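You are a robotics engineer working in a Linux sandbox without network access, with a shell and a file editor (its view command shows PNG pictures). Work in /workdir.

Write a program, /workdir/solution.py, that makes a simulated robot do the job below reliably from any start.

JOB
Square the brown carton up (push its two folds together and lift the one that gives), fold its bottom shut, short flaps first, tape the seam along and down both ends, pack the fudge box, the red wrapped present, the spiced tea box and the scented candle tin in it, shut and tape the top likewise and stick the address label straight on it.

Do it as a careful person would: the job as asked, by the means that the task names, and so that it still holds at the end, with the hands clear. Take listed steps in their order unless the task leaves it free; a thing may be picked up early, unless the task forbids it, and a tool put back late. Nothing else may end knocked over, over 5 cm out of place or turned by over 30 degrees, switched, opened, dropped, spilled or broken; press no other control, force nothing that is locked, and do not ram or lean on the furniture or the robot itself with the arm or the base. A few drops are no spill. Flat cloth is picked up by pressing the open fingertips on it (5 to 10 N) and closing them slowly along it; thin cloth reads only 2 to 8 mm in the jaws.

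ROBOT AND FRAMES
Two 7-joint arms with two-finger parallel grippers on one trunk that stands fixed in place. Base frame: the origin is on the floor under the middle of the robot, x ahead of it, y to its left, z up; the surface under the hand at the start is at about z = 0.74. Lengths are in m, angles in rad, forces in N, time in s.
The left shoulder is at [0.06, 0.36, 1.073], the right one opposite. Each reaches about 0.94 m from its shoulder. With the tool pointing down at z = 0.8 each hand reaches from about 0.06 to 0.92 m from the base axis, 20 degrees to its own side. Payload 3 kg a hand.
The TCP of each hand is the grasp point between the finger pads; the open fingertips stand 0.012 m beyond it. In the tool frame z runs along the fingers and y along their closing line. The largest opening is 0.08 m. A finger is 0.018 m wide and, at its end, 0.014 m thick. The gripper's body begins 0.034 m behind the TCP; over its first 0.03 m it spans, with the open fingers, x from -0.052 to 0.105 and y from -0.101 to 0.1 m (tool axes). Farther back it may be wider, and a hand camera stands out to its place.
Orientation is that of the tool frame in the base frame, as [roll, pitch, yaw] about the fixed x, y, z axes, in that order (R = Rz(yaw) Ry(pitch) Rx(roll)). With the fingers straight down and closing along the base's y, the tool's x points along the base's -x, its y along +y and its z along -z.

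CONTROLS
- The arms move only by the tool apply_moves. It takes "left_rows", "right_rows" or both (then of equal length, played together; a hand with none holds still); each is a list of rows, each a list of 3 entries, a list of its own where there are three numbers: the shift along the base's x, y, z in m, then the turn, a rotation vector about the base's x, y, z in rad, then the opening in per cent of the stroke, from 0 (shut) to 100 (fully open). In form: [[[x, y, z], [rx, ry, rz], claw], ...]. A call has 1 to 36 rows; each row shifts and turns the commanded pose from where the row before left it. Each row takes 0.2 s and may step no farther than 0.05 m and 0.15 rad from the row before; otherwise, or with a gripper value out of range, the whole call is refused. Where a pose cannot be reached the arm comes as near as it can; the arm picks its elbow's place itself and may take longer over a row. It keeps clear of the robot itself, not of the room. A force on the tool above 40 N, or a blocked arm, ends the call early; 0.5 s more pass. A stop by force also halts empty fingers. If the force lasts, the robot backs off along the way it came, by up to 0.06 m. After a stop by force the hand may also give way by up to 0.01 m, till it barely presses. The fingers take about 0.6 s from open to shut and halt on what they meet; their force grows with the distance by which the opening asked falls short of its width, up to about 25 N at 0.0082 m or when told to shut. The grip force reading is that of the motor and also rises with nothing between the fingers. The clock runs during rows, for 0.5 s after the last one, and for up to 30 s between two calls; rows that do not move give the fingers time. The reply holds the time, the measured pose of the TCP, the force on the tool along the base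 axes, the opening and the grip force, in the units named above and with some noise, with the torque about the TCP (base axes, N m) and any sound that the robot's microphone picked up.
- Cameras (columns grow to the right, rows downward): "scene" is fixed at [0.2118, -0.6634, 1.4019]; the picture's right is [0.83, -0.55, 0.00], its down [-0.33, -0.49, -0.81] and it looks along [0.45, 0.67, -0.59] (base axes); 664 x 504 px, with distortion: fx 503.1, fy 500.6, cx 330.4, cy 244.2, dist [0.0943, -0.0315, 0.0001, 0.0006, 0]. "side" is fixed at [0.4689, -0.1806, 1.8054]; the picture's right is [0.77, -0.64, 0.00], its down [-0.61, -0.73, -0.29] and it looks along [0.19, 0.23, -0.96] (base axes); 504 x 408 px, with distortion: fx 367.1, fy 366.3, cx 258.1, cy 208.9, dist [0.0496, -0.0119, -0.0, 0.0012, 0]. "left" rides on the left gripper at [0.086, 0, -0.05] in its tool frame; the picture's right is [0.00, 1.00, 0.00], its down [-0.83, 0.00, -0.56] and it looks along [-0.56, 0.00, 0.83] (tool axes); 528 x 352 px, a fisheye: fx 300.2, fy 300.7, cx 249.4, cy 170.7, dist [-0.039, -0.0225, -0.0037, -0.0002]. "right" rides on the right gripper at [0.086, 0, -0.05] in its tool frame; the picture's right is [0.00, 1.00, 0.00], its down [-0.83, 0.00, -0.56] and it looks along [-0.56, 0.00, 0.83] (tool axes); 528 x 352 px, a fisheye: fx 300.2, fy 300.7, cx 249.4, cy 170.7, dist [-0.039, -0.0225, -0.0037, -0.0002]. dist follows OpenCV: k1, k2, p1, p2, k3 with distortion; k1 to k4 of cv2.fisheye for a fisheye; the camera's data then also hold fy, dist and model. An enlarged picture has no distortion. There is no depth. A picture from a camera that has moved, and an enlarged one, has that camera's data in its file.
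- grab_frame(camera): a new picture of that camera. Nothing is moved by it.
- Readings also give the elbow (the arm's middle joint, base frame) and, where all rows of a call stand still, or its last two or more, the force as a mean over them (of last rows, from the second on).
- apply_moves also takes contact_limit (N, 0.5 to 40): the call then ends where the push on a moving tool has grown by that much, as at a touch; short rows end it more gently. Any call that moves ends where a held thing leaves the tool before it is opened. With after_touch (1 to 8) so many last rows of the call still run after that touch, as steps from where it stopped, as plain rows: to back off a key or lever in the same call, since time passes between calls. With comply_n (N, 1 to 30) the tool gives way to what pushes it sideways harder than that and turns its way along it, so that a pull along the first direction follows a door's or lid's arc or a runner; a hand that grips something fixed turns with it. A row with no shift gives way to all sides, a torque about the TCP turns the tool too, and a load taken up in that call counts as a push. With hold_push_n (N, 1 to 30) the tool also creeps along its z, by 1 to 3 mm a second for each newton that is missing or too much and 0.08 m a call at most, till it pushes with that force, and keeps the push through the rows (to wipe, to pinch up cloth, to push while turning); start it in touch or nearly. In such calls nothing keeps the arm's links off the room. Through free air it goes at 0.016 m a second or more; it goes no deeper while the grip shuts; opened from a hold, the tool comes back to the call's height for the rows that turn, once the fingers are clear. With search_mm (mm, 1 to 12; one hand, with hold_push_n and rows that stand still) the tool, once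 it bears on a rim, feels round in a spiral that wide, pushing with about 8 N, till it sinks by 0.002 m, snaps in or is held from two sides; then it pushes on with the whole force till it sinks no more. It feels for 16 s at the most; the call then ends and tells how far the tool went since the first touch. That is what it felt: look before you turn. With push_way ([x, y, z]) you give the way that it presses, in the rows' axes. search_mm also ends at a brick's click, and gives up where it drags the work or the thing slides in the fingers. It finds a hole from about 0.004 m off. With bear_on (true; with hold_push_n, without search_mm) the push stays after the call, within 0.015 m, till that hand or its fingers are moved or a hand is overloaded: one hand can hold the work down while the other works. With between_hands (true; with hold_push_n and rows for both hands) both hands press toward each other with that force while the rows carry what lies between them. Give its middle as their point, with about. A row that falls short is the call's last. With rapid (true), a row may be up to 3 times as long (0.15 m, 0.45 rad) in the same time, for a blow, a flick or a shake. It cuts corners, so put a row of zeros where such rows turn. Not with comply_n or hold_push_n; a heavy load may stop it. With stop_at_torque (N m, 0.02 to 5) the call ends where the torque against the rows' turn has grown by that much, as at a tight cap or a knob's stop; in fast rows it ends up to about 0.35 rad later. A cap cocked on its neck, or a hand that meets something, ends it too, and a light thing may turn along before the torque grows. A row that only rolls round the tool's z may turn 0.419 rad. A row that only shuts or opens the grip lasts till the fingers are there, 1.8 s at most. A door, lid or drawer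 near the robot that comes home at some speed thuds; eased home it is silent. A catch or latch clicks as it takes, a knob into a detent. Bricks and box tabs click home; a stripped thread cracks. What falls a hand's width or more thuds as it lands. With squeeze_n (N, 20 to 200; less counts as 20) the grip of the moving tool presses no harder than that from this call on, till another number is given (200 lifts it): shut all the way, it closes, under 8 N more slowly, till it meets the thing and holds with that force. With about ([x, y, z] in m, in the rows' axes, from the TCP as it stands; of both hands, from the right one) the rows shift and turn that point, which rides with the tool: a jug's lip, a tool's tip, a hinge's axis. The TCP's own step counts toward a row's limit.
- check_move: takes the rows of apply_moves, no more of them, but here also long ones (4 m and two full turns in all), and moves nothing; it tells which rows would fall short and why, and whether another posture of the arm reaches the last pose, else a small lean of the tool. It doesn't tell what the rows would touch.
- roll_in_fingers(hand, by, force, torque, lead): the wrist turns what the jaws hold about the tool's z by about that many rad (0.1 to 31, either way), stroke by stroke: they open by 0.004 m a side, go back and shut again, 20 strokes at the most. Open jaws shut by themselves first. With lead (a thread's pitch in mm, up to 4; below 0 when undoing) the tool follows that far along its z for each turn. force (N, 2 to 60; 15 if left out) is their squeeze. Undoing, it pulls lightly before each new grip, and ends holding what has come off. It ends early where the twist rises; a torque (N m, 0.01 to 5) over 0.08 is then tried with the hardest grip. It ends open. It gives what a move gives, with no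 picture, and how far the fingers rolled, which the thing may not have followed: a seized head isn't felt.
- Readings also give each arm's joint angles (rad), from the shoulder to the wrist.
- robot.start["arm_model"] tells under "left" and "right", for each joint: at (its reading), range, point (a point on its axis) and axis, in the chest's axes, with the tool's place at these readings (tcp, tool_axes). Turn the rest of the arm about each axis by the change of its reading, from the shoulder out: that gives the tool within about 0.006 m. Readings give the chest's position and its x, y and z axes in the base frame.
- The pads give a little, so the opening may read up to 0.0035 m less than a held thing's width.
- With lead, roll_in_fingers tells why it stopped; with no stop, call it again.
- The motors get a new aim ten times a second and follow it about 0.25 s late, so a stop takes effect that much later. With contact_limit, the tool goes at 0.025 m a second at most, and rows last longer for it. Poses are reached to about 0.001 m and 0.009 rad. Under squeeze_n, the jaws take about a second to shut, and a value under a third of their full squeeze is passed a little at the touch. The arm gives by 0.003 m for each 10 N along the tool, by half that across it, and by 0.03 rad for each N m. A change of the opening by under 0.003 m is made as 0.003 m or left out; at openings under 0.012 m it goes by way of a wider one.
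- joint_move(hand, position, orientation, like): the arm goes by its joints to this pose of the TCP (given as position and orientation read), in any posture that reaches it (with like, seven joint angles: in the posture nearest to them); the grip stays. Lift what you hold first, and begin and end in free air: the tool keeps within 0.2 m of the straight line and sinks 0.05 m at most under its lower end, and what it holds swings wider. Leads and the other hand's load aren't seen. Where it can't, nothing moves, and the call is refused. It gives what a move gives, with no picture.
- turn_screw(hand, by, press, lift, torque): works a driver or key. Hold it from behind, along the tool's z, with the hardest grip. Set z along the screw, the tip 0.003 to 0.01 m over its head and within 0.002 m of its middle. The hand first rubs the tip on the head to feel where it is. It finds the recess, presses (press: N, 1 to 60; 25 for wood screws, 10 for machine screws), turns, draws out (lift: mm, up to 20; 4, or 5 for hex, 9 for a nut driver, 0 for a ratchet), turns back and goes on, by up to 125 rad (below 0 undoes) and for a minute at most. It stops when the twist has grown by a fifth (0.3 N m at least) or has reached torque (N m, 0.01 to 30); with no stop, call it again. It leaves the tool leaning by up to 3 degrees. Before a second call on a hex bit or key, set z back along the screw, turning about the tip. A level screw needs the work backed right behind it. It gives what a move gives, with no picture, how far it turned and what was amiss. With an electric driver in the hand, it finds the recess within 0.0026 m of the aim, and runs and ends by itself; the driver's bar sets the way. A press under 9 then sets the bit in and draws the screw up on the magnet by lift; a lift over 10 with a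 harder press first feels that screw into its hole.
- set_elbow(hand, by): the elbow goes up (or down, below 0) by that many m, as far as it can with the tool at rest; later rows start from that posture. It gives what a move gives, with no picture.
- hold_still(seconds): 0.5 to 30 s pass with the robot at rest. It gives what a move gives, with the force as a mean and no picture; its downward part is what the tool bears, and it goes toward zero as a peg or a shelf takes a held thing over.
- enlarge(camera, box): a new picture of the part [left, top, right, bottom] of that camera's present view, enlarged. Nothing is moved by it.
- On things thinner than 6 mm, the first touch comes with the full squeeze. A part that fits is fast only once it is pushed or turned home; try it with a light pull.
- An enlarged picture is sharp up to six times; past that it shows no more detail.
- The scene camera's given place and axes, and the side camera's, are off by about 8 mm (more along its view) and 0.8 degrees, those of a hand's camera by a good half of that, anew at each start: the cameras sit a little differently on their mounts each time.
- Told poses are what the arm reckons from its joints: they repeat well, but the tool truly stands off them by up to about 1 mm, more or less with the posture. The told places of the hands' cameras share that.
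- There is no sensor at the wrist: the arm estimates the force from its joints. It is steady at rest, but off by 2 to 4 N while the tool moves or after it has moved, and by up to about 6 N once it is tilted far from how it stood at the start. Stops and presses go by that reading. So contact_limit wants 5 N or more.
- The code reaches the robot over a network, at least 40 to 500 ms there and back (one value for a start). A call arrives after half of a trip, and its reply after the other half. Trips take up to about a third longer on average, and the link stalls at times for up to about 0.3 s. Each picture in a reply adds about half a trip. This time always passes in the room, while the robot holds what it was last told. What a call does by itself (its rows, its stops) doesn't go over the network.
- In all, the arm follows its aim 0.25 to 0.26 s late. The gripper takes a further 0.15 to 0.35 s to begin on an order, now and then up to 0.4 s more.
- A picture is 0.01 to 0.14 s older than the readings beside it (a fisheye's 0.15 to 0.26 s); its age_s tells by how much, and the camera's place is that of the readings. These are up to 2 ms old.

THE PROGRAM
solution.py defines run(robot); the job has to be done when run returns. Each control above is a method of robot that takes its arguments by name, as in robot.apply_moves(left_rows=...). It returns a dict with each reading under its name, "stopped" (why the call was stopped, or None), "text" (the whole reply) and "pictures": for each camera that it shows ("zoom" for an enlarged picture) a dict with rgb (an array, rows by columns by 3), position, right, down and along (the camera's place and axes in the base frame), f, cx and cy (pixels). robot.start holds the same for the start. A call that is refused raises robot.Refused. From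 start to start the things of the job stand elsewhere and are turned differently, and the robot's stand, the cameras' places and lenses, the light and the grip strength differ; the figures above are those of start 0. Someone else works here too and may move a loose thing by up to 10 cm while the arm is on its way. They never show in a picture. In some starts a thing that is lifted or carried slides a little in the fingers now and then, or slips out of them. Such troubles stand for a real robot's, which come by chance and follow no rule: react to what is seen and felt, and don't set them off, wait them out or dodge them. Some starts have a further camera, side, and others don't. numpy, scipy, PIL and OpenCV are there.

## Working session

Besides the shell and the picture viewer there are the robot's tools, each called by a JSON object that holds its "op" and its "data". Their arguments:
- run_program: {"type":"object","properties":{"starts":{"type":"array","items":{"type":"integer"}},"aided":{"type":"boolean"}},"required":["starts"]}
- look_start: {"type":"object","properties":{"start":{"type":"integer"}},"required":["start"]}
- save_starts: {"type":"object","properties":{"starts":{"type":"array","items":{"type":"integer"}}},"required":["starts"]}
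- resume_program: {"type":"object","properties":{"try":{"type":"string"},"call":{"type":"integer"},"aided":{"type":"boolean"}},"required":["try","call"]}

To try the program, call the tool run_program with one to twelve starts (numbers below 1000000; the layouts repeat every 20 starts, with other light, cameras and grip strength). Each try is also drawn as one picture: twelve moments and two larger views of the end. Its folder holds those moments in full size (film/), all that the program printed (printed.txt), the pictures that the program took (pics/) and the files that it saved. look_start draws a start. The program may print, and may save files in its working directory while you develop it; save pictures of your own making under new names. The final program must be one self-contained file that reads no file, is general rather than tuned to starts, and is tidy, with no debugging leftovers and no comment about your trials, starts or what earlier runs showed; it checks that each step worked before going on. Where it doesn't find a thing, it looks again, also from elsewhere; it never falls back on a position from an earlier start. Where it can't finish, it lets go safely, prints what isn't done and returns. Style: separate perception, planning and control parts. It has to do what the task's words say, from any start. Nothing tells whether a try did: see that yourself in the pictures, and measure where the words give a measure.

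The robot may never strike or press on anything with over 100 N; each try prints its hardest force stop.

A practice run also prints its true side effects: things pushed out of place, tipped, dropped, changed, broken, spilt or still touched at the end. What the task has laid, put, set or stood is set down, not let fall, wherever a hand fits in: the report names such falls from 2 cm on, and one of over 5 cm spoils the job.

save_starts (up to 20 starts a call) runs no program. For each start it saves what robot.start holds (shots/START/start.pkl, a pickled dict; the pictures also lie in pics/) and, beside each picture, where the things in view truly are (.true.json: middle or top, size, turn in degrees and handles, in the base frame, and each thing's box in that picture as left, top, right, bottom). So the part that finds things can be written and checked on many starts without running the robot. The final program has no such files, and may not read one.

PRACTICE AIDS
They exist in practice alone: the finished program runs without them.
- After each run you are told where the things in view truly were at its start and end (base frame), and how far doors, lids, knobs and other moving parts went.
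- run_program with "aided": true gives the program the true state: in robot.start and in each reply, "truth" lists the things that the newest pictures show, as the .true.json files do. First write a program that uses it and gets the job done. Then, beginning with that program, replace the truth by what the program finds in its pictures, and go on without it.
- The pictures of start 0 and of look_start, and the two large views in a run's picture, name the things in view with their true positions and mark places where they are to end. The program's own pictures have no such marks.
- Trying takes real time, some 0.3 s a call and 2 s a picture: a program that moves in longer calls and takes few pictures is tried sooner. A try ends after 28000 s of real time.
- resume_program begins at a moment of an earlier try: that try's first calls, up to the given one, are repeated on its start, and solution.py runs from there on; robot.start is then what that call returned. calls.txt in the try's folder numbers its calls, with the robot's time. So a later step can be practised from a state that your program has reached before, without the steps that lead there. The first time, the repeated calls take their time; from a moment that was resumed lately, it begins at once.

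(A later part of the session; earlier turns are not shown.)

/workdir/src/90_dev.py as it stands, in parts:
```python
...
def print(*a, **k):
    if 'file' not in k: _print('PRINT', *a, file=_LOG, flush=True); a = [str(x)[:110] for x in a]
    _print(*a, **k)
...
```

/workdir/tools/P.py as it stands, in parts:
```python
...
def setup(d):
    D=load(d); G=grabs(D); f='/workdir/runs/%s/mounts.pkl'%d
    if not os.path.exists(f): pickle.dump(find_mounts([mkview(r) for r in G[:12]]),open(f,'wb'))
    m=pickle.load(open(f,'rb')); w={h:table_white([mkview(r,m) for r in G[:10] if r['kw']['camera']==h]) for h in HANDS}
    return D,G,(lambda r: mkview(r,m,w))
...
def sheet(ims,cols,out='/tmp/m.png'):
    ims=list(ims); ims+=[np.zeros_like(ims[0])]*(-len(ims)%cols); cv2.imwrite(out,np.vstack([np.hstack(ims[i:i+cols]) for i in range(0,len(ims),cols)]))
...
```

```bash
cd /workdir && sed -n 222,250p runs/070_start38/log.txt | cut -c1-330; echo; sed -n 76,104p runs/070_start40/log.txt | cut -c1-330; echo; sed -n 226,252p runs/070_start39/log.txt | cut -c1-330; cat runs/070_start38/printed.txt | tail -30 | cut -c1-300
```

```text
234 t530 fold_long_flaps:1225 L[-2, -4, 7] o71.8 R[-3, 2, -3] o0.0 q-0.29 g27 | C[0.596, -0.011, 0.792] y-10.0 t90 bW=92 bt=85 fb=90 ft=87 lW=88 lb=90 lt=90 rW=88 rt=90
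235 t533 fold_long_flaps:1226 L[-4, -1, 16] o71.5 R[-3, 2, -2] o0.0 q-0.30 g27 | C[0.596, -0.011, 0.792] y-10.0 t90 bW=92 bt=90 fb=90 ft=90 lW=88 lb=90 lt=90 rW=88 rt=90
236 t536 look:1050 L[-4, -1, 16] o71.5 R[-1, 0, -1] o79.9 q-0.07 g0 | C[0.596, -0.011, 0.792] y-10.0 t90 bW=92 bb=90 bt=90 fb=90 ft=90 lW=88 lb=90 lt=90 rt=90
237 t537 look:1050 L[-3, -1, 16] o71.5 R[-1, 0, -1] o79.9 q-0.12 g0 | C[0.596, -0.011, 0.792] y-10.0 t90 bW=92 bb=90 bt=90 fb=90 ft=90 lW=88 lb=90 lt=90 rt=90
SEE carton 1 ['e0.90 c0.97'] [ 0.5834 -0.0893  0.8425] y-10.8 s1.9 [90, 90, 91, 88] err [-1.1 -2.3  0. ] -0.8 -0.3
239 t542 look:1050 L[-4, -1, 16] o71.5 R[0, 0, 1] o79.9 q-0.14 g0 | C[0.596, -0.011, 0.792] y-10.0 t90 bW=92 bb=90 bt=90 fb=90 ft=90 lW=88 lb=90 lt=90 rt=90
SEE tape gun 1 ['e1.00 c1.00'] [ 0.6242 -0.4171  0.769 ] 8.0 err [-2.8 -1.1  0. ] -1.0 stale
241 t545 hover_over:1076 L[-3, -2, 16] o71.5 R[-2, 0, 0] o43.9 q-0.26 g0 | C[0.596, -0.011, 0.792] y-10.0 t90 bW=92 bb=90 bt=90 fb=90 ft=90 lW=88 lb=90 lt=90 gun[0.627, -0.416, 0.769] y9.0 t0
SEE tape gun 1 ['e0.76 c1.00'] [ 0.626  -0.4169  0.769 ] 9.2 err [-1.  -0.9  0. ] 0.2
243 t548 take_gun:1235 L[-4, -2, 16] o71.5 R[-3, 0, 0] o43.9 q-0.26 g0 | C[0.596, -0.011, 0.792] y-10.0 t90 bW=92 bb=90 bt=90 fb=90 ft=90 lW=88 lb=90 lt=90 gun[0.627, -0.416, 0.769] y9.0 t0
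244 t550 take_gun:1236 L[-4, -1, 17] o71.5 R[-4, 1, 5] o22.0 q-0.69 g35 | C[0.596, -0.011, 0.792] y-10.0 t90 bW=92 bb=90 bt=90 fb=90 ft=90 lW=88 lb=90 lt=90 gun[0.627, -0.415, 0.769] y9.0 t0
245 t552 take_gun:1240 L[-3, -2, 15] o71.5 R[-2, 0, -7] o22.0 q-0.07 g35 | C[0.596, -0.011, 0.792] y-10.0 t90 bW=92 bb=90 bt=90 fb=90 ft=90 lW=88 lb=90 lt=90 gun[0.627, -0.416, 0.968] y9.0 t0
246 t554 fetch_gun:1245 L[-4, -1, 16] o71.5 R[-2, 0, 0] o0.0 q-0.24 g25 | C[0.596, -0.01, 0.792] y-10.0 t90 bW=92 bb=90 bt=90 fb=90 ft=90 lW=88 lb=90 lt=90 rt=90 !! stopped in row 5 (right hand): the held thing left the tool; the commanded pose is now the measured one heard: thud stopped in row 5 (right hand): the held thing lef
PRINT Trouble: a move was stopped: stopped in row 5 (right hand): the held thing left the tool; the commanded pose is now the measured one
247 t555 withdraw:1045 L[-2, -2, 15] o71.5 R[-2, 0, -1] o0.0 q-0.13 g25 | C[0.596, -0.01, 0.792] y-10.0 t90 bW=92 bb=90 bt=90 fb=90 ft=90 lW=88 lb=90 lt=90 rt=90
PRINT Fault: the tape gun is not in the hand
248 t557 look:1050 L[-4, -1, 16] o71.5 R[0, 0, 0] o79.9 q-0.07 g0 | C[0.596, -0.01, 0.792] y-10.0 t90 bW=92 bb=90 bt=90 fb=90 ft=90 lW=88 lb=90 lt=90 rt=90
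SEE tape gun 1 ['e0.22 c0.53'] None 
250 t561 look:1050 L[-4, -1, 16] o71.5 R[0, 1, 0] o79.9 q-0.11 g0 | C[0.596, -0.01, 0.792] y-10.0 t90 bW=92 bb=90 bt=90 fb=90 ft=90 lW=88 lb=90 lt=90 rt=90
SEE tape gun 1 ['e0.21 c0.49'] None 
252 t565 look:1050 L[-4, -1, 16] o71.5 R[-1, 0, 0] o79.9 q-0.04 g0 | C[0.596, -0.01, 0.792] y-10.0 t90 bW=92 bb=90 bt=90 fb=90 ft=90 lW=88 lb=90 lt=90 rt=90
SEE tape gun 1 ['e0.20 c0.39'] None 
254 t569 look:1050 L[-3, -1, 16] o71.5 R[-1, 0, 0] o79.9 q-0.20 g0 | C[0.596, -0.01, 0.792] y-10.0 t90 bW=92 bb=90 bt=90 fb=90 ft=90 lW=88 lb=90 lt=90 rt=90
256 t573 look:1050 L[-3, -1, 16] o71.5 R[0, 0, 1] o79.9 q-0.01 g0 | C[0.596, -0.01, 0.792] y-10.0 t90 bW=92 bb=90 bt=90 fb=90 ft=90 lW=88 lb=90 lt=90 rt=90
258 t577 look:1050 L[-3, -1, 16] o71.5 R[-1, -1, -1] o79.9 q-0.19 g0 | C[0.596, -0.01, 0.792] y-10.0 t90 bW=92 bb=90 bt=90 fb=90 ft=90 lW=88 lb=90 lt=90 rt=90
SEE tape gun 3 ['e0.38 c0.73'] None 
PRINT Trouble: the tape gun was not found
260 t580 withdraw:1045 L[-4, -1, 16] o71.5 R[-1, -1, -1] o79.9 q-0.21 g0 | C[0.596, -0.01, 0.792] y-10.0 t90 bW=92 bb=90 bt=90 fb=90 ft=90 lW=88 lb=90 lt=90 rt=90
PRINT Fault: the tape gun is not in the hand

SEE tape gun 1 ['e1.00 c1.00'] [ 0.648  -0.4161  0.769 ] 8.9 err [-0.   0.9  0. ] -1.1 stale
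85 t229 hover_over:1076 L[-4, -3, 15] o71.0 R[2, 0, -2] o43.5 q0.00 g0 | C[0.618, -0.008, 0.866] y169.0 t90 bW=92 bb=90 bt=-1 fb=90 lb=90 rW=88 rb=90 rt=0 gun[0.648, -0.417, 0.769] y10.0 t0
SEE tape gun 1 ['e0.66 c0.83'] None 
87 t233 look:1050 L[-4, -2, 15] o71.0 R[1, -1, 0] o79.5 q0.01 g0 | C[0.618, -0.008, 0.866] y169.0 t90 bW=92 bb=90 bt=-1 fb=90 ft=3 lb=90 rW=88 rb=90 rt=0
SEE tape gun 1 ['e1.00 c1.00'] [ 0.6477 -0.4164  0.769 ] 8.9 err [-0.3  0.6  0. ] -1.1 stale
89 t236 hover_over:1076 L[-4, -2, 16] o71.0 R[1, -1, -1] o43.5 q-0.14 g0 | C[0.618, -0.008, 0.866] y169.0 t90 bW=92 bb=90 bt=-1 fb=90 lb=90 rW=88 rb=90 rt=0 gun[0.648, -0.417, 0.769] y10.0 t0
SEE tape gun 1 ['e0.76 c0.90'] [ 0.6501 -0.4163  0.769 ] 10.2 err [2.1 0.7 0. ] 0.2
91 t240 take_gun:1235 L[-4, -2, 16] o71.0 R[1, -2, -1] o43.5 q-0.06 g0 | C[0.619, -0.008, 0.866] y169.0 t90 bW=92 bb=90 bt=-1 fb=90 lb=90 rW=88 rb=90 rt=0 gun[0.648, -0.417, 0.769] y10.0 t0
92 t242 take_gun:1236 L[-4, -2, 16] o71.0 R[2, -2, 2] o22.1 q0.25 g21 | C[0.619, -0.008, 0.866] y169.0 t90 bW=92 bb=90 bt=-1 fb=90 lb=90 rW=88 rb=90 rt=0 gun[0.648, -0.416, 0.769] y10.0 t0
93 t245 take_gun:1240 L[-4, -2, 16] o71.0 R[0, -1, -6] o22.1 q0.11 g21 | C[0.619, -0.008, 0.866] y169.0 t90 bW=92 bb=90 bt=-1 fb=90 lb=90 rW=88 rb=90 rt=0 gun[0.648, -0.417, 0.967] y10.0 t1
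94 t248 fetch_gun:1245 L[-5, -2, 17] o71.0 R[1, -1, 1] o0.0 q0.20 g16 | C[0.619, -0.008, 0.866] y169.0 t90 bW=92 bb=90 bt=-1 fb=90 ft=3 lb=90 rW=88 rb=90 rt=0 !! stopped in row 14 (right hand): the held thing left the tool; the commanded pose is now the measured one heard: thud stopped in row 14 (right hand): the held thing left
PRINT Trouble: a move was stopped: stopped in row 14 (right hand): the held thing left the tool; the commanded pose is now the measured one
95 t249 withdraw:1045 L[-4, -3, 16] o71.0 R[2, -1, 1] o0.0 q0.22 g15 | C[0.619, -0.008, 0.866] y169.0 t90 bW=92 bb=90 bt=-1 fb=90 ft=3 lb=90 rW=88 rb=90 rt=0
PRINT Fault: the tape gun is not in the hand
96 t253 look:1050 L[-3, -2, 15] o71.0 R[2, 0, 0] o79.5 q0.14 g0 | C[0.619, -0.008, 0.866] y169.0 t90 bW=92 bb=90 bt=-1 fb=90 ft=3 lb=90 rW=88 rb=90 rt=0
SEE tape gun 1 ['e0.32 c0.47'] None 
98 t258 look:1050 L[-3, -3, 15] o71.0 R[0, 0, -1] o79.5 q-0.07 g0 | C[0.619, -0.008, 0.866] y169.0 t90 bW=92 bb=90 bt=-1 fb=90 ft=3 lb=90 rW=88 rb=90 rt=0
SEE tape gun 1 ['e0.00 c0.00'] None 
100 t262 look:1050 L[-4, -2, 16] o71.0 R[-1, 0, 0] o79.5 q-0.07 g0 | C[0.619, -0.008, 0.866] y169.0 t90 bW=92 bb=90 bt=-1 fb=90 ft=3 lb=90 rW=88 rb=90 rt=0
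SEE tape gun 1 ['e0.26 c0.35'] None 
102 t267 look:1050 L[-3, -3, 15] o71.0 R[0, 0, -1] o79.5 q-0.13 g0 | C[0.619, -0.008, 0.866] y169.0 t90 bW=92 bb=90 bt=-1 fb=90 ft=3 lb=90 rW=88 rb=90 rt=0
104 t272 look:1050 L[-4, -3, 15] o71.0 R[0, -1, -1] o79.5 q-0.08 g0 | C[0.619, -0.008, 0.866] y169.0 t90 bW=92 bb=90 bt=-1 fb=90 ft=3 lb=90 rW=88 rb=90 rt=0
105 t273 look:1050 L[-3, -3, 15] o71.0 R[0, 1, -1] o79.5 q-0.18 g0 | C[0.619, -0.008, 0.866] y169.0 t90 bW=92 bb=90 bt=-1 fb=90 ft=3 lb=90 rW=88 rb=90 rt=0
107 t277 look:1050 L[-3, -3, 16] o71.0 R[0, 0, -1] o79.5 q-0.15 g0 | C[0.619, -0.008, 0.866] y169.0 t90 bW=92 bb=90 bt=-1 fb=90 ft=3 lb=90 rW=88 rb=90 rt=0
SEE tape gun 3 ['e0.47 c0.64'] None 
PRINT Trouble: the tape gun was not found
109 t281 withdraw:1045 L[-3, -2, 16] o71.0 R[0, 0, -1] o79.5 q-0.17 g0 | C[0.619, -0.008, 0.866] y169.0 t90 bW=92 bb=90 bt=-1 fb=90 ft=3 lb=90 rW=88 rb=90 rt=0
PRINT Fault: the tape gun is not in the hand
110 t283 look:1050 L[-4, -2, 15] o71.0 R[1, 1, -1] o79.5 q0.03 g0 | C[0.619, -0.008, 0.866] y169.0 t90 bW=92 bb=90 bt=-1 fb=90 ft=3 lb=90 rW=88 rb=90 rt=0

240 t556 look:1050 L[-4, 0, 15] o72.0 R[1, -2, 1] o79.7 q0.03 g0 | C[0.596, -0.012, 0.792] y-10.0 t90 bW=92 bb=90 bt=90 fb=90 ft=90 lW=88 lb=90 lt=90 rt=90
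241 t557 look:1050 L[-5, 0, 16] o72.0 R[1, -1, 1] o79.7 q0.04 g0 | C[0.596, -0.012, 0.792] y-10.0 t90 bW=92 bb=90 bt=90 fb=90 ft=90 lW=88 lb=90 lt=90 rt=90
SEE carton 1 ['e0.93 c0.97'] [ 0.5863 -0.0887  0.8425] y-10.3 s2.3 [90, 90, 90, 88] err [ 1.3 -0.7  0. ] -0.3 -0.2
243 t562 look:1050 L[-5, 0, 16] o72.0 R[1, 0, -2] o79.7 q0.08 g0 | C[0.596, -0.012, 0.792] y-10.0 t90 bW=92 bb=90 bt=90 fb=90 ft=90 lW=88 lb=90 lt=90 rt=90
SEE tape gun 1 ['e1.00 c1.00'] [ 0.6246 -0.4156  0.769 ] 9.6 err [-1.4  1.4  0. ] -1.4 stale
245 t566 hover_over:1076 L[-4, 0, 15] o72.0 R[0, 0, -1] o43.5 q-0.25 g0 | C[0.596, -0.012, 0.792] y-10.0 t90 bW=92 bb=90 bt=90 fb=90 ft=90 lW=88 lb=90 lt=90 gun[0.626, -0.417, 0.769] y11.0 t0
SEE tape gun 1 ['e0.81 c1.00'] [ 0.6272 -0.4158  0.769 ] 10.8 err [1.2 1.2 0. ] -0.2
247 t568 take_gun:1235 L[-4, 0, 15] o72.0 R[0, -1, 0] o43.5 q-0.09 g0 | C[0.596, -0.012, 0.792] y-10.0 t90 bW=92 bb=90 bt=90 fb=90 ft=90 lW=88 lb=90 lt=90 gun[0.626, -0.417, 0.769] y11.0 t0
248 t570 take_gun:1236 L[-3, -1, 14] o72.0 R[-1, -2, 4] o22.1 q0.19 g38 | C[0.596, -0.012, 0.792] y-10.0 t90 bW=92 bb=90 bt=90 fb=90 ft=90 lW=88 lb=90 lt=90 gun[0.626, -0.415, 0.769] y11.0 t0
249 t572 take_gun:1240 L[-3, 0, 15] o72.0 R[2, 0, -1] o0.0 q0.08 g30 | C[0.596, -0.012, 0.792] y-10.0 t90 bW=92 bb=90 bt=90 fb=90 ft=90 lW=88 lb=90 lt=90 gun[0.606, -0.458, 0.769] y24.0 t0 !! stopped in row 7 (right hand): the held thing left the tool; the commanded pose is now the measured one stopped in row 7 (right hand): the
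PRINT Trouble: a move was stopped: stopped in row 7 (right hand): the held thing left the tool; the commanded pose is now the measured one
250 t575 withdraw:1045 L[-4, 0, 15] o72.0 R[1, 0, -1] o0.0 q0.02 g30 | C[0.596, -0.012, 0.792] y-10.0 t90 bW=92 bb=90 bt=90 fb=90 ft=90 lW=88 lb=90 lt=90 rt=90
PRINT Fault: the tape gun is not in the hand
251 t577 look:1050 L[-4, 0, 15] o72.0 R[1, 0, -1] o79.7 q0.06 g0 | C[0.596, -0.012, 0.792] y-10.0 t90 bW=92 bb=90 bt=90 fb=90 ft=90 lW=88 lb=90 lt=90 rt=90
SEE tape gun 1 ['e1.00 c1.00'] [ 0.6052 -0.4568  0.769 ] 23.0 err [-0.8  1.2  0. ] -1.0 stale
253 t581 hover_over:1076 L[-4, 0, 15] o72.0 R[1, 0, 0] o43.5 q-0.04 g0 | C[0.596, -0.012, 0.792] y-10.0 t90 bW=92 bb=90 bt=90 fb=90 ft=90 lW=88 lb=90 lt=90 gun[0.606, -0.458, 0.769] y24.0 t0
SEE tape gun 1 ['e0.80 c1.00'] [ 0.6078 -0.4565  0.769 ] 23.8 err [1.8 1.5 0. ] -0.2
255 t583 take_gun:1235 L[-4, 0, 15] o72.0 R[1, -2, -1] o43.5 q0.03 g0 | C[0.596, -0.012, 0.792] y-10.0 t90 bW=92 bb=90 bt=90 fb=90 ft=90 lW=88 lb=90 lt=90 gun[0.606, -0.458, 0.769] y24.0 t0
256 t585 take_gun:1236 L[-4, 0, 15] o72.0 R[2, -2, 2] o22.1 q0.23 g39 | C[0.596, -0.012, 0.792] y-10.0 t90 bW=92 bb=90 bt=90 fb=90 ft=90 lW=88 lb=90 lt=90 gun[0.606, -0.457, 0.769] y24.0 t0
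257 t588 take_gun:1240 L[-4, 1, 17] o72.0 R[0, 0, -7] o22.1 q0.06 g38 | C[0.596, -0.012, 0.792] y-10.0 t90 bW=92 bb=90 bt=90 fb=90 ft=90 lW=88 lb=90 lt=90 gun[0.605, -0.458, 0.969] y24.0 t0
258 t593 fetch_gun:1245 L[-5, 0, 15] o72.0 R[-1, -3, -6] o22.1 q0.06 g37 | C[0.596, -0.012, 0.792] y-10.0 t90 bW=92 bb=90 bt=90 fb=90 ft=90 lW=88 lb=90 lt=90 gun[0.772, -0.244, 1.02] y-6.0 t90
259 t594 draw_tape:1275 L[-4, -2, 15] o72.0 R[0, -3, -6] o22.1 q0.07 g38 | C[0.596, -0.012, 0.792] y-10.0 t90 bW=92 bb=90 bt=90 fb=90 ft=90 lW=88 lb=90 lt=90 gun[0.778, -0.124, 0.96] y-11.0 t90
260 t595 draw_tape:1276 L[-4, 0, 15] o72.0 R[1, -1, -4] o22.1 q0.14 g38 | C[0.596, -0.012, 0.792] y-10.0 t90 bW=92 bb=90 bt=90 fb=90 ft=90 lW=88 lb=90 lt=90 gun[0.766, -0.121, 0.95] y-12.0 t90
261 t599 draw_tape:1278 L[-5, 0, 16] o72.0 R[8, -3, -5] o23.7 q-1.24 g38 | C[0.596, -0.012, 0.792] y-10.0 t90 bW=92 bb=90 bt=90 fb=90 ft=90 lW=88 lb=90 lt=90 gun[0.749, -0.117, 0.95] y-9.0 t90 heard: rip
262 t604 draw_tape:1282 L[-4, 0, 15] o72.0 R[1, -3, 2] o22.1 q-0.25 g38 | C[0.596, -0.012, 0.792] y-10.0 t90 bW=92 bb=90 bt=90 fb=90 ft=90 lW=88 lb=90 lt=90 gun[0.639, -0.098, 1.005] y-10.0 t90 heard: rip, rip, rip
263 t608 hold_top:1267 L[-1, -2, 1] o48.0 R[0, -2, 5] o22.1 q-0.30 g38 | C[0.596, -0.012, 0.792] y-10.0 t90 bt=90 fb=90 ft=90 lW=88 lt=90 rW=88 rb=90 rt=90 gun[0.639, -0.098, 1.005] y-10.0 t90
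264 t609 hold_top:1268 L[-2, -1, 0] o48.0 R[0, -2, 4] o22.1 q-0.33 g38 | C[0.596, -0.012, 0.792] y-10.0 t90 bW=92 bt=90 fb=90 ft=90 lW=88 lt=90 rW=88 rt=90 gun[0.639, -0.098, 1.005] y-10.0 t90
Trouble: a move was stopped: stopped in row 5 (right hand): the held thing left the tool; the commanded pose i
Fault: the tape gun is not in the hand
Trouble: the tape gun was not found
Fault: the tape gun is not in the hand
Trouble: the tape gun was not found
Fault: the tape gun is not in the hand
Trouble: the tape gun was not found
Trouble: the tape gun was not found
Fault: there is no tape on the seam and the near end and the far end
Trouble: the tape gun was not found
Fault: the tape gun is not in the hand
Trouble: the tape gun was not found
Fault: the tape gun is not in the hand
Trouble: the tape gun was not found
Fault: the tape gun is not in the hand
Trouble: the tape gun is not in the hand
Fault: there is no tape on the seam and the near end and the far end
Trouble: the tape gun was not found
Fault: the tape gun is not in the hand
Trouble: the tape gun was not found
Fault: the tape gun is not in the hand
Trouble: the tape gun was not found
Fault: the tape gun is not in the hand
Trouble: the tape gun is not in the hand
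Fault: there is no tape on the seam and the near end and the far end
Trouble('there is no tape on the seam and the near end and the far end')
```

View /workdir/runs/070_start38/film/11_789s.png

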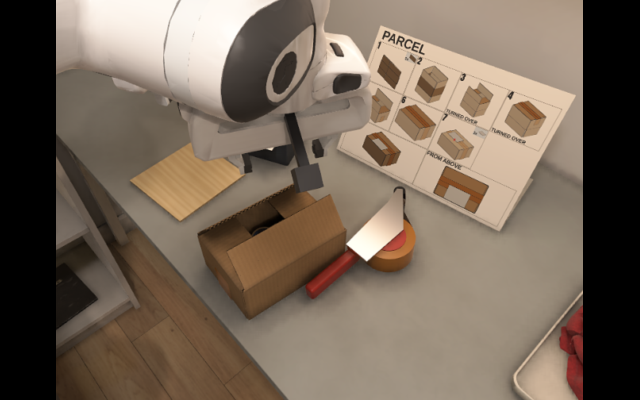

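View /workdir/runs/070_start40/film.png

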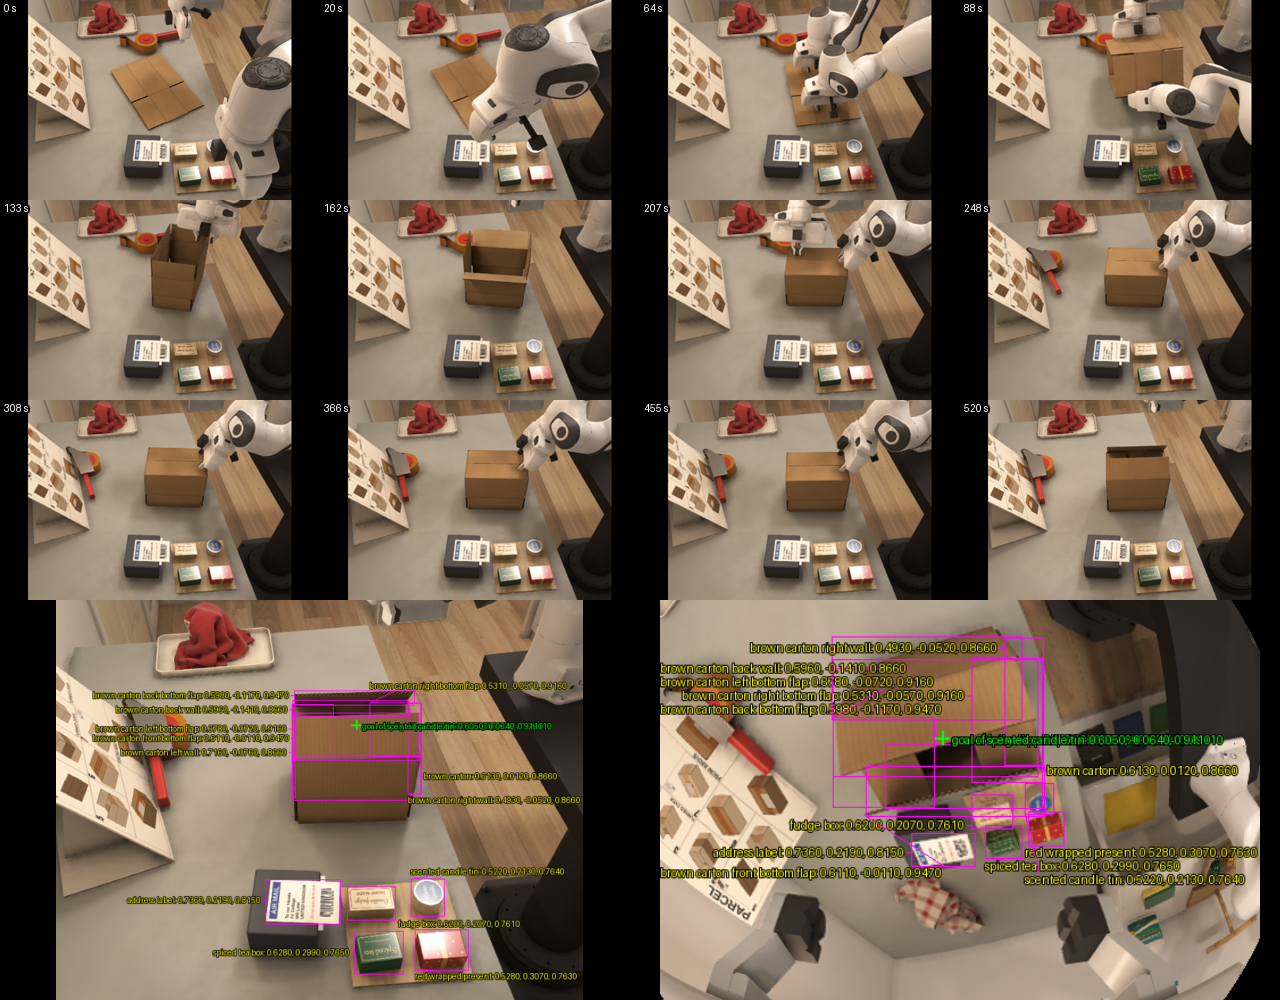

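```bash
cd /workdir && grep -l "left the tool" runs/*/log.txt | tr '\n' ' '; echo; for f in $(grep -l "left the tool" runs/0[5-7]*/log.txt); do echo $f $(grep -m2 "^[0-9].*left the tool" $f | awk '{print $1,$2,$3}' | tr '\n' ' ') $(grep -m1 -o "stopped in row [0-9]* ([a-z]* hand): the held" $f); done; ls runs | cut -d_ -f1 | sort | uniq -c | tail -16 | tr '\n' ' '; python3 /tmp/an.py 070_start38 070_start39 070_start40 070_start41 070_start42 070_start43 070_start44 070_start45 2>&1 | cut -c1-200
```

```text
runs/066_start7/log.txt runs/069_start33/log.txt runs/070_start38/log.txt runs/070_start39/log.txt runs/070_start40/log.txt 
runs/066_start7/log.txt 210 t503 tape:623 stopped in row 4 (right hand): the held stopped in row 4 (right hand): the held
runs/069_start33/log.txt 166 t347 pack:715 stopped in row 3 (left hand): the held stopped in row 3 (left hand): the held
runs/070_start38/log.txt 246 t554 fetch_gun:1245 stopped in row 5 (right hand): the held stopped in row 5 (right hand): the held
runs/070_start39/log.txt 249 t572 take_gun:1240 stopped in row 7 (right hand): the held stopped in row 7 (right hand): the held
runs/070_start40/log.txt 94 t248 fetch_gun:1245 stopped in row 14 (right hand): the held stopped in row 14 (right hand): the held
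      1 055       1 056       1 057       1 058       1 059       1 060       1 061       1 062       1 063       4 064       1 065       4 066       1 067       6 068      10 069       8 070 == 070_start38
  slide red tape gun 111 put_gun_back:1256 [-38.1  17.7  13.4] -> [-42.2  18.2  13. ]
  moved fudge box 293 fold_long_flaps:1219 [ 646. -106.  762.] -> [ 648. -100.  762.] -99.0 0
  moved spiced tea box 293 fold_long_flaps:1219 [ 580. -110.  762.] -> [ 582. -106.  762.] -99.0 0
  moved red tape gun 327 look:1050 [ 749. -232.  767.] -> [ 740. -209.  767.] 2.0 174
  moved fudge box 337 fold_long_flaps:1219 [649. -99. 762.] -> [650. -93. 762.] -97.0 0
  moved spiced tea box 337 fold_long_flaps:1219 [ 583. -105.  762.] -> [ 585. -101.  762.] -97.0 0
  moved scented candle tin 337 fold_long_flaps:1219 [593. -40. 762.] -> [593. -36. 762.] 179.0 0
  moved red tape gun 371 look:1050 [ 737. -206.  767.] -> [ 734. -197.  767.] 0.0 176
== 070_start39
  slide fudge box 155 set_down:1344 [-1.2 -1.6 15.4] -> [-2.5  0.6 18.9]
== 070_start40
== 070_start41
  slide red tape gun 272 put_gun_back:1256 [-37.4  17.5  11.1] -> [-39.7  16.5  12.5]
== 070_start42
  slide red tape gun 111 put_gun_back:1256 [-37.6  18.3  13. ] -> [-41.   17.1  13. ]
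  slide red tape gun 265 put_gun_back:1256 [-36.   17.8  11.2] -> [-39.6  16.9  12.6]
== 070_start43
  slide red tape gun 274 put_gun_back:1256 [-39.2  17.1  13.1] -> [-42.   17.3  13.7]
== 070_start44
  slide red tape gun 110 put_gun_back:1256 [-37.3  16.4  12.8] -> [-39.1  18.2  12.7]
== 070_start45
  slide red tape gun 113 put_gun_back:1256 [-35.4  16.6  12.3] -> [-40.4  18.6  12.5]
  slide red tape gun 266 put_gun_back:1256 [-36.   17.3  13. ] -> [-41.7  18.1  12.3]
```

```bash
cd /workdir && cat tools/P.py tools/D.py; ls dev; cat dev/t1.py; grep -h "SEE" runs/070_start4[1-5]/log.txt | grep -i "none" | head; grep -B6 -A6 "label was not found" runs/070_start43/log.txt | cut -c1-200
```

```text
import sys, time; sys.path.insert(0,'/workdir/tools'); from D import *
import os
exec(''.join(open('/workdir/src/'+f).read() for f in sorted(f for f in os.listdir('/workdir/src') if f[0] in '123')))
np.set_printoptions(precision=2,suppress=True,linewidth=200)
def grabs(D,pat=''): return [r for r in D if r['call']=='grab_frame' and pat in ' '.join(r['who'])]
def mkview(r,mounts=None,whites=None):
    h=r['kw']['camera']; v=View(h,picture(r['file']),*([mounts[h]] if mounts else []),*([whites[h]] if whites else [])); v.rec=r; return v
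def setup(d):
    D=load(d); G=grabs(D); f='/workdir/runs/%s/mounts.pkl'%d
    if not os.path.exists(f): pickle.dump(find_mounts([mkview(r) for r in G[:12]]),open(f,'wb'))
    m=pickle.load(open(f,'rb')); w={h:table_white([mkview(r,m) for r in G[:10] if r['kw']['camera']==h]) for h in HANDS}
    return D,G,(lambda r: mkview(r,m,w))
def runs(pat='069*'): return [d.split('/')[-1] for d in sorted(glob.glob('/workdir/runs/'+pat))]
def true_flat(K):
    t=K['brown carton']; return Place([*(np.array(t['centre']) + 0.075 * heading(t['yaw']))[:2], TABLE], t['yaw'] + 90)
def draw(v,model,pose,scale=2,col=(0,255,0),im=None):
    if im is None: im=cv2.resize(v.rgb[:,:,::-1],None,fx=scale,fy=scale,interpolation=cv2.INTER_CUBIC)
    sh=placed(model.shape(*pose[4:]),np.array(pose,float)); p=edge_points(sh,12)[0]; px=v.project(p[~hidden(v,sh,p)])
    for q in px: cv2.circle(im,tuple(np.round(((q+0.5)*scale-0.5)*8).astype(int).tolist()),7,col,-1,cv2.LINE_AA,3)
    return im
def sheet(ims,cols,out='/tmp/m.png'):
    ims=list(ims); ims+=[np.zeros_like(ims[0])]*(-len(ims)%cols); cv2.imwrite(out,np.vstack([np.hstack(ims[i:i+cols]) for i in range(0,len(ims),cols)]))
def true_carton(recs):
    F={}; [F.update(r['fresh']) for r in recs]
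    if 'brown carton' not in F: return None
    t=F['brown carton']; c=np.array(t['centre']); sg=1 if c[2]>0.83 else -1; yaw=t['yaw']
    w=[(180-t['now'] if 'back' in n else t['now']) for n,t in F.items() if n.endswith('wall') and 'now' in t]; w=w[0] if w else 90
    m=c+HALF_SHORT*heading(yaw+sg*w)
    if 'brown carton back wall' in F: m=(c+F['brown carton back wall']['centre'])/2
    if 'brown carton left wall' in F and 'brown carton right wall' in F:
        d=np.array(F['brown carton right wall']['centre'])-F['brown carton left wall']['centre']; yaw=np.degrees(np.arctan2(d[1],d[0]))
    C=Carton([*m[:2],RIM_ON_FLAPS if sg>0 else RIM_ON_BOTTOM],wrap(yaw,180,20),sg*(w-90)); C.flaps={}
    for n,t in F.items():
        if n.endswith(('bottom flap' if sg>0 else 'top flap')):
            l=C.local(t['pivot']); C.flaps[('far' if l[0]>0 else 'near') if abs(l[0])>abs(l[1]) else ('left' if l[1]>0 else 'right')]=t['now']
    return C
FL=('near','far','left','right')
def carton_sets(G):
    i=0
    while i<len(G):
        w=[x.split(':')[0] for x in G[i]['who']]
        if 'find_carton' in w and i+1<len(G): yield G[i:i+2]; i+=2
        elif 'shut_and_tape' in w and 'take_gun' not in w and G[i]['kw']['camera']=='right' and 'find_carton' in str(G[i-1]['who']): yield G[i:i+1]; i+=1
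        else: i+=1
import pickle, glob, json, numpy as np, cv2
def load(d):
    o=[]; f=open('/workdir/runs/'+d+'/data.pkl','rb')
    while True:
        try: o.append(pickle.load(f))
        except EOFError: break
    fs=sorted(p for p in glob.glob('/workdir/runs/'+d+'/pics/*.png') if not p.split('/')[-1].startswith('000_'))
    for r,p in zip([r for r in o if r['call'] in('grab_frame','enlarge')],fs): r['file']=p
    return o
def picture(path):
    p=json.load(open(path[:-4]+'.json')); p['rgb']=cv2.imread(path)[:,:,::-1].copy(); return p
e1.py
e10.py
e11.py
e12.py
e13.py
e14.py
e15.py
e16.py
e17.py
e18.py
e19.py
e2.py
e20.py
e21.py
e22.py
e23.py
e24.py
e25.py
e26.py
e27.py
e28.py
e29.py
e3.py
e30.py
e31.py
e32.py
e4.py
e5.py
e6.py
e7.py
e8.py
e9.py
lib0.py
t1.py
import re
def short(t):
    s=[float(v) for v in re.findall(r'short by ([0-9.]+) m',t)]
    return (' %2.0f%s'%(max(s)*1000,'a' if 'other arm' in t else ' ')) if s else '  . '
def main(job,steps):
    a=job.arms; out=open('o.txt','w'); r=a.robot.r
    for rim,x in ((RIM_ON_BOTTOM,0.582),(RIM_ON_BOTTOM,0.57),(RIM_ON_FLAPS,0.595)):
      for yaw in (-18,-13,-7):
        c=Carton((x,-0.087,rim),yaw)
        a.travel(left=park_pose('left'))
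        a.move(right=[gun_pose(c,0.075,0.011,62),gun_pose(c,-0.095,0.011,62)],may_stop=True)
        a.travel(left=top_hold(c,0,0.058,40,0.004),height=0.9)
        o=''
        for along,across,lean in ((0.065,0.005,18),(0.065,0.005,26),(0.065,0.005,34),(0.075,0.02,26),(0.075,0.03,18)):
            rows,_=a._rows({'left':[top_hold(c,along,across,lean,0.03),top_hold(c,along,across,lean,0.0)]},0.05,0.15,0)
            o+=short(r.check_move(left_rows=rows['left'])['text'])
        a.move(left=top_hold(c,0.075,0.02,26,0.0)); o+=' |'
        for th in (19,24,30):
            marks=[(-0.136,0.011,62,0),(-0.136,0.004,45,0),(-0.132,-0.003,th,0),(-0.119,-0.003,th,0),(-0.119,-0.06,th,0),(-0.1235,-0.06,51,0),(-0.145,-0.06,58,0),(-0.235,-0.05,80,0)]
            rows,_=a._rows({'right':[gun_pose(c,*m) for m in marks]},0.05,0.15,0)
            o+=short(r.check_move(right_rows=rows['right'][:36])['text'])
        print(rim,x,yaw,o,a.reading['left_elbow'],a.reading['right_elbow'],file=out,flush=True)
SEE tape gun 1 ['e0.61 c0.83'] None 
SEE tape gun 1 ['e0.69 c0.83'] None 
SEE tape gun 1 ['e0.60 c0.83'] None 
SEE tape gun 1 ['e0.56 c0.83'] None 
SEE address label 1 ['e0.98 c0.44'] None 
SEE address label 1 ['e0.51 c0.33'] None 
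SEE address label 1 ['e0.65 c0.11'] None 
SEE address label 1 ['e0.97 c0.44'] None 
SEE address label 1 ['e0.27 c0.56'] None 
SEE address label 1 ['e0.96 c0.44'] None 
SEE address label 1 ['e0.98 c0.22'] None 
320 t713 look:1050 L[0, -1, -2] o80.1 R[1, -1, 0] o80.1 q0.10 g0 | C[0.595, -0.014, 0.792] y-11.0 t90 bW=92 bt=90 ft=90 rW=88 rt=90 lab[0.77, 0.196, 0.815] y-85.0 t0
SEE address label 1 ['e0.31 c1.00'] None 
322 t718 look:1050 L[1, -1, -2] o80.1 R[1, 0, 0] o80.1 q0.11 g0 | C[0.595, -0.014, 0.792] y-11.0 t90 bW=92 bt=90 ft=90 lt=90 rW=88 rt=90 lab[0.77, 0.196, 0.815] y-85.0 t0
323 t719 look:1050 L[2, 0, -4] o80.1 R[2, 1, 0] o80.1 q0.24 g0 | C[0.595, -0.014, 0.792] y-11.0 t90 bW=92 bt=90 ft=90 lt=90 rW=88 rt=90 lab[0.77, 0.196, 0.815] y-85.0 t0
SEE address label 1 ['e0.45 c0.44'] None 
PRINT Trouble: the address label was not found
325 t720 withdraw:1045 L[2, 0, -4] o80.1 R[2, 1, 1] o80.1 q0.25 g0 | C[0.595, -0.014, 0.792] y-11.0 t90 bW=92 bt=90 ft=90 lt=90 rW=88 rt=90 lab[0.77, 0.196, 0.815] y-85.0 t0
326 t721 withdraw:1045 L[2, 0, -4] o80.1 R[2, 1, 0] o80.1 q0.24 g0 | C[0.595, -0.014, 0.792] y-11.0 t90 bW=92 bt=90 ft=90 lt=90 rW=88 rt=90 lab[0.77, 0.196, 0.815] y-85.0 t0
327 t724 look:1050 L[0, -1, -4] o80.1 R[1, 0, -2] o80.1 q-0.19 g0 | C[0.595, -0.014, 0.792] y-11.0 t90 bW=92 bb=90 bt=90 ft=90 lW=88 lb=90 lt=90 rW=88 rt=90 lab[0.77, 0.196, 0.815] y-85.0 t0
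SEE carton 2 ['e0.72 c0.96', 'e0.97 c0.91'] [ 0.5825 -0.0897  0.8425] y-10.9 s2.7 [90, 90, 90, 90] err [-1.   0.3  0. ] -0.1 0.3
SEE address label 2 ['e0.00 c0.00'] None 
PRINT Fault: the label is not on the carton
```

```bash
cd /workdir && cat > /tmp/a.py <<'E'
exec(open('/workdir/tools/P.py').read())
D,G,mk=setup('070_start43')
L=[r for r in G if 'peel_label' in ' '.join(r['who'])]
print([(r['n'],r['who'][1]) for r in L])
ims=[cv2.imread(r['file']) for r in L[:4]+L[-2:]]
D,G,mk=setup('070_start40')
L=[r for r in G if 'take_gun' in ' '.join(r['who'])]
ims+=[cv2.imread(r['file']) for r in L[:2]+L[4:5]]
sheet(ims,3)
E
python3 /tmp/a.py; grep "SEE address" runs/070_start43/log.txt | cut -c1-150
```

```text
[(289, 'find:1066'), (291, 'find:1066'), (294, 'find:1066'), (296, 'find:1062'), (298, 'find:1062'), (300, 'find:1062'), (302, 'find:1066'), (304, 'peel_label:1382'), (306, 'find:1066'), (308, 'find:1066'), (311, 'find:1066'), (313, 'find:1062'), (315, 'find:1062'), (317, 'find:1062'), (319, 'find:1066'), (321, 'find:1066'), (324, 'find:1066'), (332, 'find:1066'), (334, 'find:1066'), (336, 'peel_label:1382')]
SEE address label 6 ['e0.97 c0.62'] [0.7707 0.1949 0.815 ] 5.0 err [ 0.7 -1.1  0. ] 0.0
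SEE address label 1 ['e0.98 c0.44'] None 
SEE address label 1 ['e0.51 c0.33'] None 
SEE address label 1 ['e0.65 c0.11'] None 
SEE address label 3 ['e0.97 c0.81'] [0.7709 0.1951 0.815 ] 5.0 err [ 0.9 -0.9  0. ] 0.0
SEE address label 1 ['e0.96 c0.89'] [0.7712 0.1953 0.815 ] 5.1 err [ 1.2 -0.7  0. ] 0.1
SEE address label 1 ['e0.97 c0.44'] None 
SEE address label 1 ['e0.27 c0.56'] None 
SEE address label 1 ['e0.96 c0.44'] None 
SEE address label 1 ['e0.98 c0.11'] None 
SEE address label 3 ['e0.97 c0.56'] [0.7705 0.1948 0.815 ] 5.0 err [ 0.5 -1.2  0. ] 0.0
SEE address label 1 ['e0.98 c0.22'] None 
SEE address label 1 ['e0.31 c1.00'] None 
SEE address label 1 ['e0.45 c0.44'] None 
SEE address label 2 ['e0.00 c0.00'] None 
SEE address label 1 ['e0.98 c0.22'] None 
SEE address label 1 ['e0.96 c1.00'] [0.7708 0.1938 0.815 ] 4.9 err [ 0.8 -2.2  0. ] -0.1
SEE address label 1 ['e0.99 c0.67'] [0.7697 0.195  0.815 ] 4.9 err [-0.3 -1.   0. ] -0.1
SEE address label 2 ['e0.99 c0.83'] [ 0.587  -0.0548  0.8442] -10.9 err [-0.  -0.8 -0.8] 0.1
```

View /tmp/m.png

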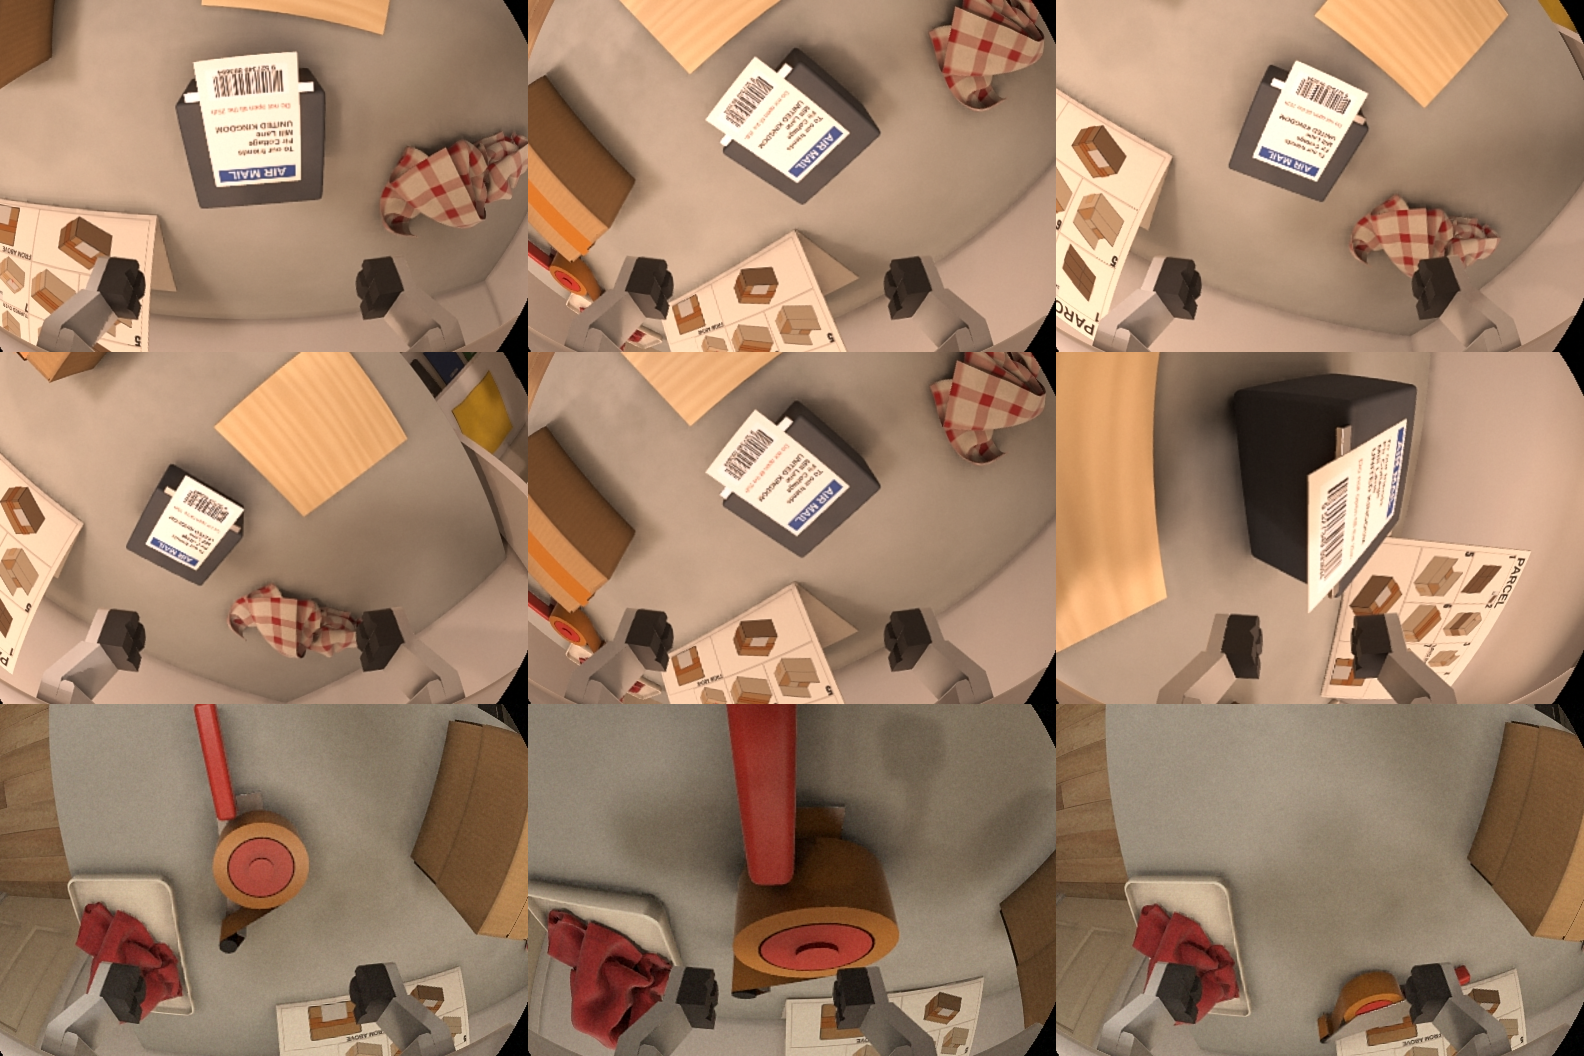

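```bash
cd /workdir && cat > /tmp/a.py <<'E'
exec(open('/workdir/tools/P.py').read())
ims=[]
for d,n0 in (('070_start40',94),('070_start38',246)):
    D,G,mk=setup(d)
    last=None
    for r in D:
        t=r['fresh'].get('red tape gun')
        if t and r['n']>n0 and str(t['centre'])!=last: print(d,r['n'],t); last=str(t['centre'])
    L=[r for r in G if r['n']>n0]
    ims+=[cv2.imread(r['file']) for r in L[:6]]
sheet(ims,3)
E
python3 /tmp/a.py | cut -c1-400
```

```text
070_start38 283 {'name': 'red tape gun', 'centre': [0.751, -0.234, 0.768], 'size': [0.307, 0.125, 0.058], 'yaw': 6.0, 'tilt': 174, 'foot_top_z': [0.726, 0.81], 'handles': [[0.656, -0.227, 0.761]]}
070_start38 284 {'name': 'red tape gun', 'centre': [0.75, -0.235, 0.767], 'size': [0.307, 0.125, 0.058], 'yaw': 6.0, 'tilt': 175, 'foot_top_z': [0.726, 0.809], 'handles': [[0.656, -0.227, 0.761]]}
070_start38 285 {'name': 'red tape gun', 'centre': [0.75, -0.236, 0.767], 'size': [0.307, 0.125, 0.058], 'yaw': 6.0, 'tilt': 176, 'foot_top_z': [0.728, 0.807], 'handles': [[0.656, -0.228, 0.761]]}
070_start38 286 {'name': 'red tape gun', 'centre': [0.75, -0.234, 0.767], 'size': [0.307, 0.125, 0.058], 'yaw': 6.0, 'tilt': 174, 'foot_top_z': [0.725, 0.81], 'handles': [[0.656, -0.226, 0.761]]}
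070_start38 290 {'name': 'red tape gun', 'centre': [0.749, -0.232, 0.767], 'size': [0.307, 0.125, 0.058], 'yaw': 5.0, 'tilt': 175, 'foot_top_z': [0.726, 0.809], 'handles': [[0.655, -0.224, 0.761]]}
070_start38 291 {'name': 'red tape gun', 'centre': [0.749, -0.23, 0.768], 'size': [0.307, 0.125, 0.058], 'yaw': 5.0, 'tilt': 174, 'foot_top_z': [0.725, 0.81], 'handles': [[0.654, -0.222, 0.761]]}
070_start38 292 {'name': 'red tape gun', 'centre': [0.749, -0.232, 0.767], 'size': [0.307, 0.125, 0.058], 'yaw': 5.0, 'tilt': 176, 'foot_top_z': [0.728, 0.807], 'handles': [[0.654, -0.224, 0.761]]}
070_start38 327 {'name': 'red tape gun', 'centre': [0.74, -0.209, 0.767], 'size': [0.307, 0.125, 0.058], 'yaw': 2.0, 'tilt': 174, 'foot_top_z': [0.725, 0.81], 'handles': [[0.646, -0.195, 0.761]]}
070_start38 328 {'name': 'red tape gun', 'centre': [0.739, -0.209, 0.767], 'size': [0.307, 0.125, 0.058], 'yaw': 2.0, 'tilt': 175, 'foot_top_z': [0.725, 0.809], 'handles': [[0.646, -0.195, 0.761]]}
070_start38 329 {'name': 'red tape gun', 'centre': [0.739, -0.211, 0.767], 'size': [0.307, 0.125, 0.058], 'yaw': 2.0, 'tilt': 176, 'foot_top_z': [0.728, 0.807], 'handles': [[0.645, -0.197, 0.761]]}
070_start38 330 {'name': 'red tape gun', 'centre': [0.739, -0.208, 0.768], 'size': [0.307, 0.125, 0.058], 'yaw': 2.0, 'tilt': 174, 'foot_top_z': [0.726, 0.81], 'handles': [[0.646, -0.195, 0.761]]}
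070_start38 335 {'name': 'red tape gun', 'centre': [0.738, -0.205, 0.767], 'size': [0.307, 0.125, 0.058], 'yaw': 2.0, 'tilt': 175, 'foot_top_z': [0.726, 0.809], 'handles': [[0.644, -0.191, 0.761]]}
070_start38 336 {'name': 'red tape gun', 'centre': [0.737, -0.206, 0.767], 'size': [0.307, 0.125, 0.058], 'yaw': 2.0, 'tilt': 176, 'foot_top_z': [0.728, 0.807], 'handles': [[0.644, -0.192, 0.761]]}
070_start38 371 {'name': 'red tape gun', 'centre': [0.734, -0.197, 0.767], 'size': [0.307, 0.125, 0.058], 'yaw': 0.0, 'tilt': 176, 'foot_top_z': [0.727, 0.808], 'handles': [[0.641, -0.179, 0.761]]}
```

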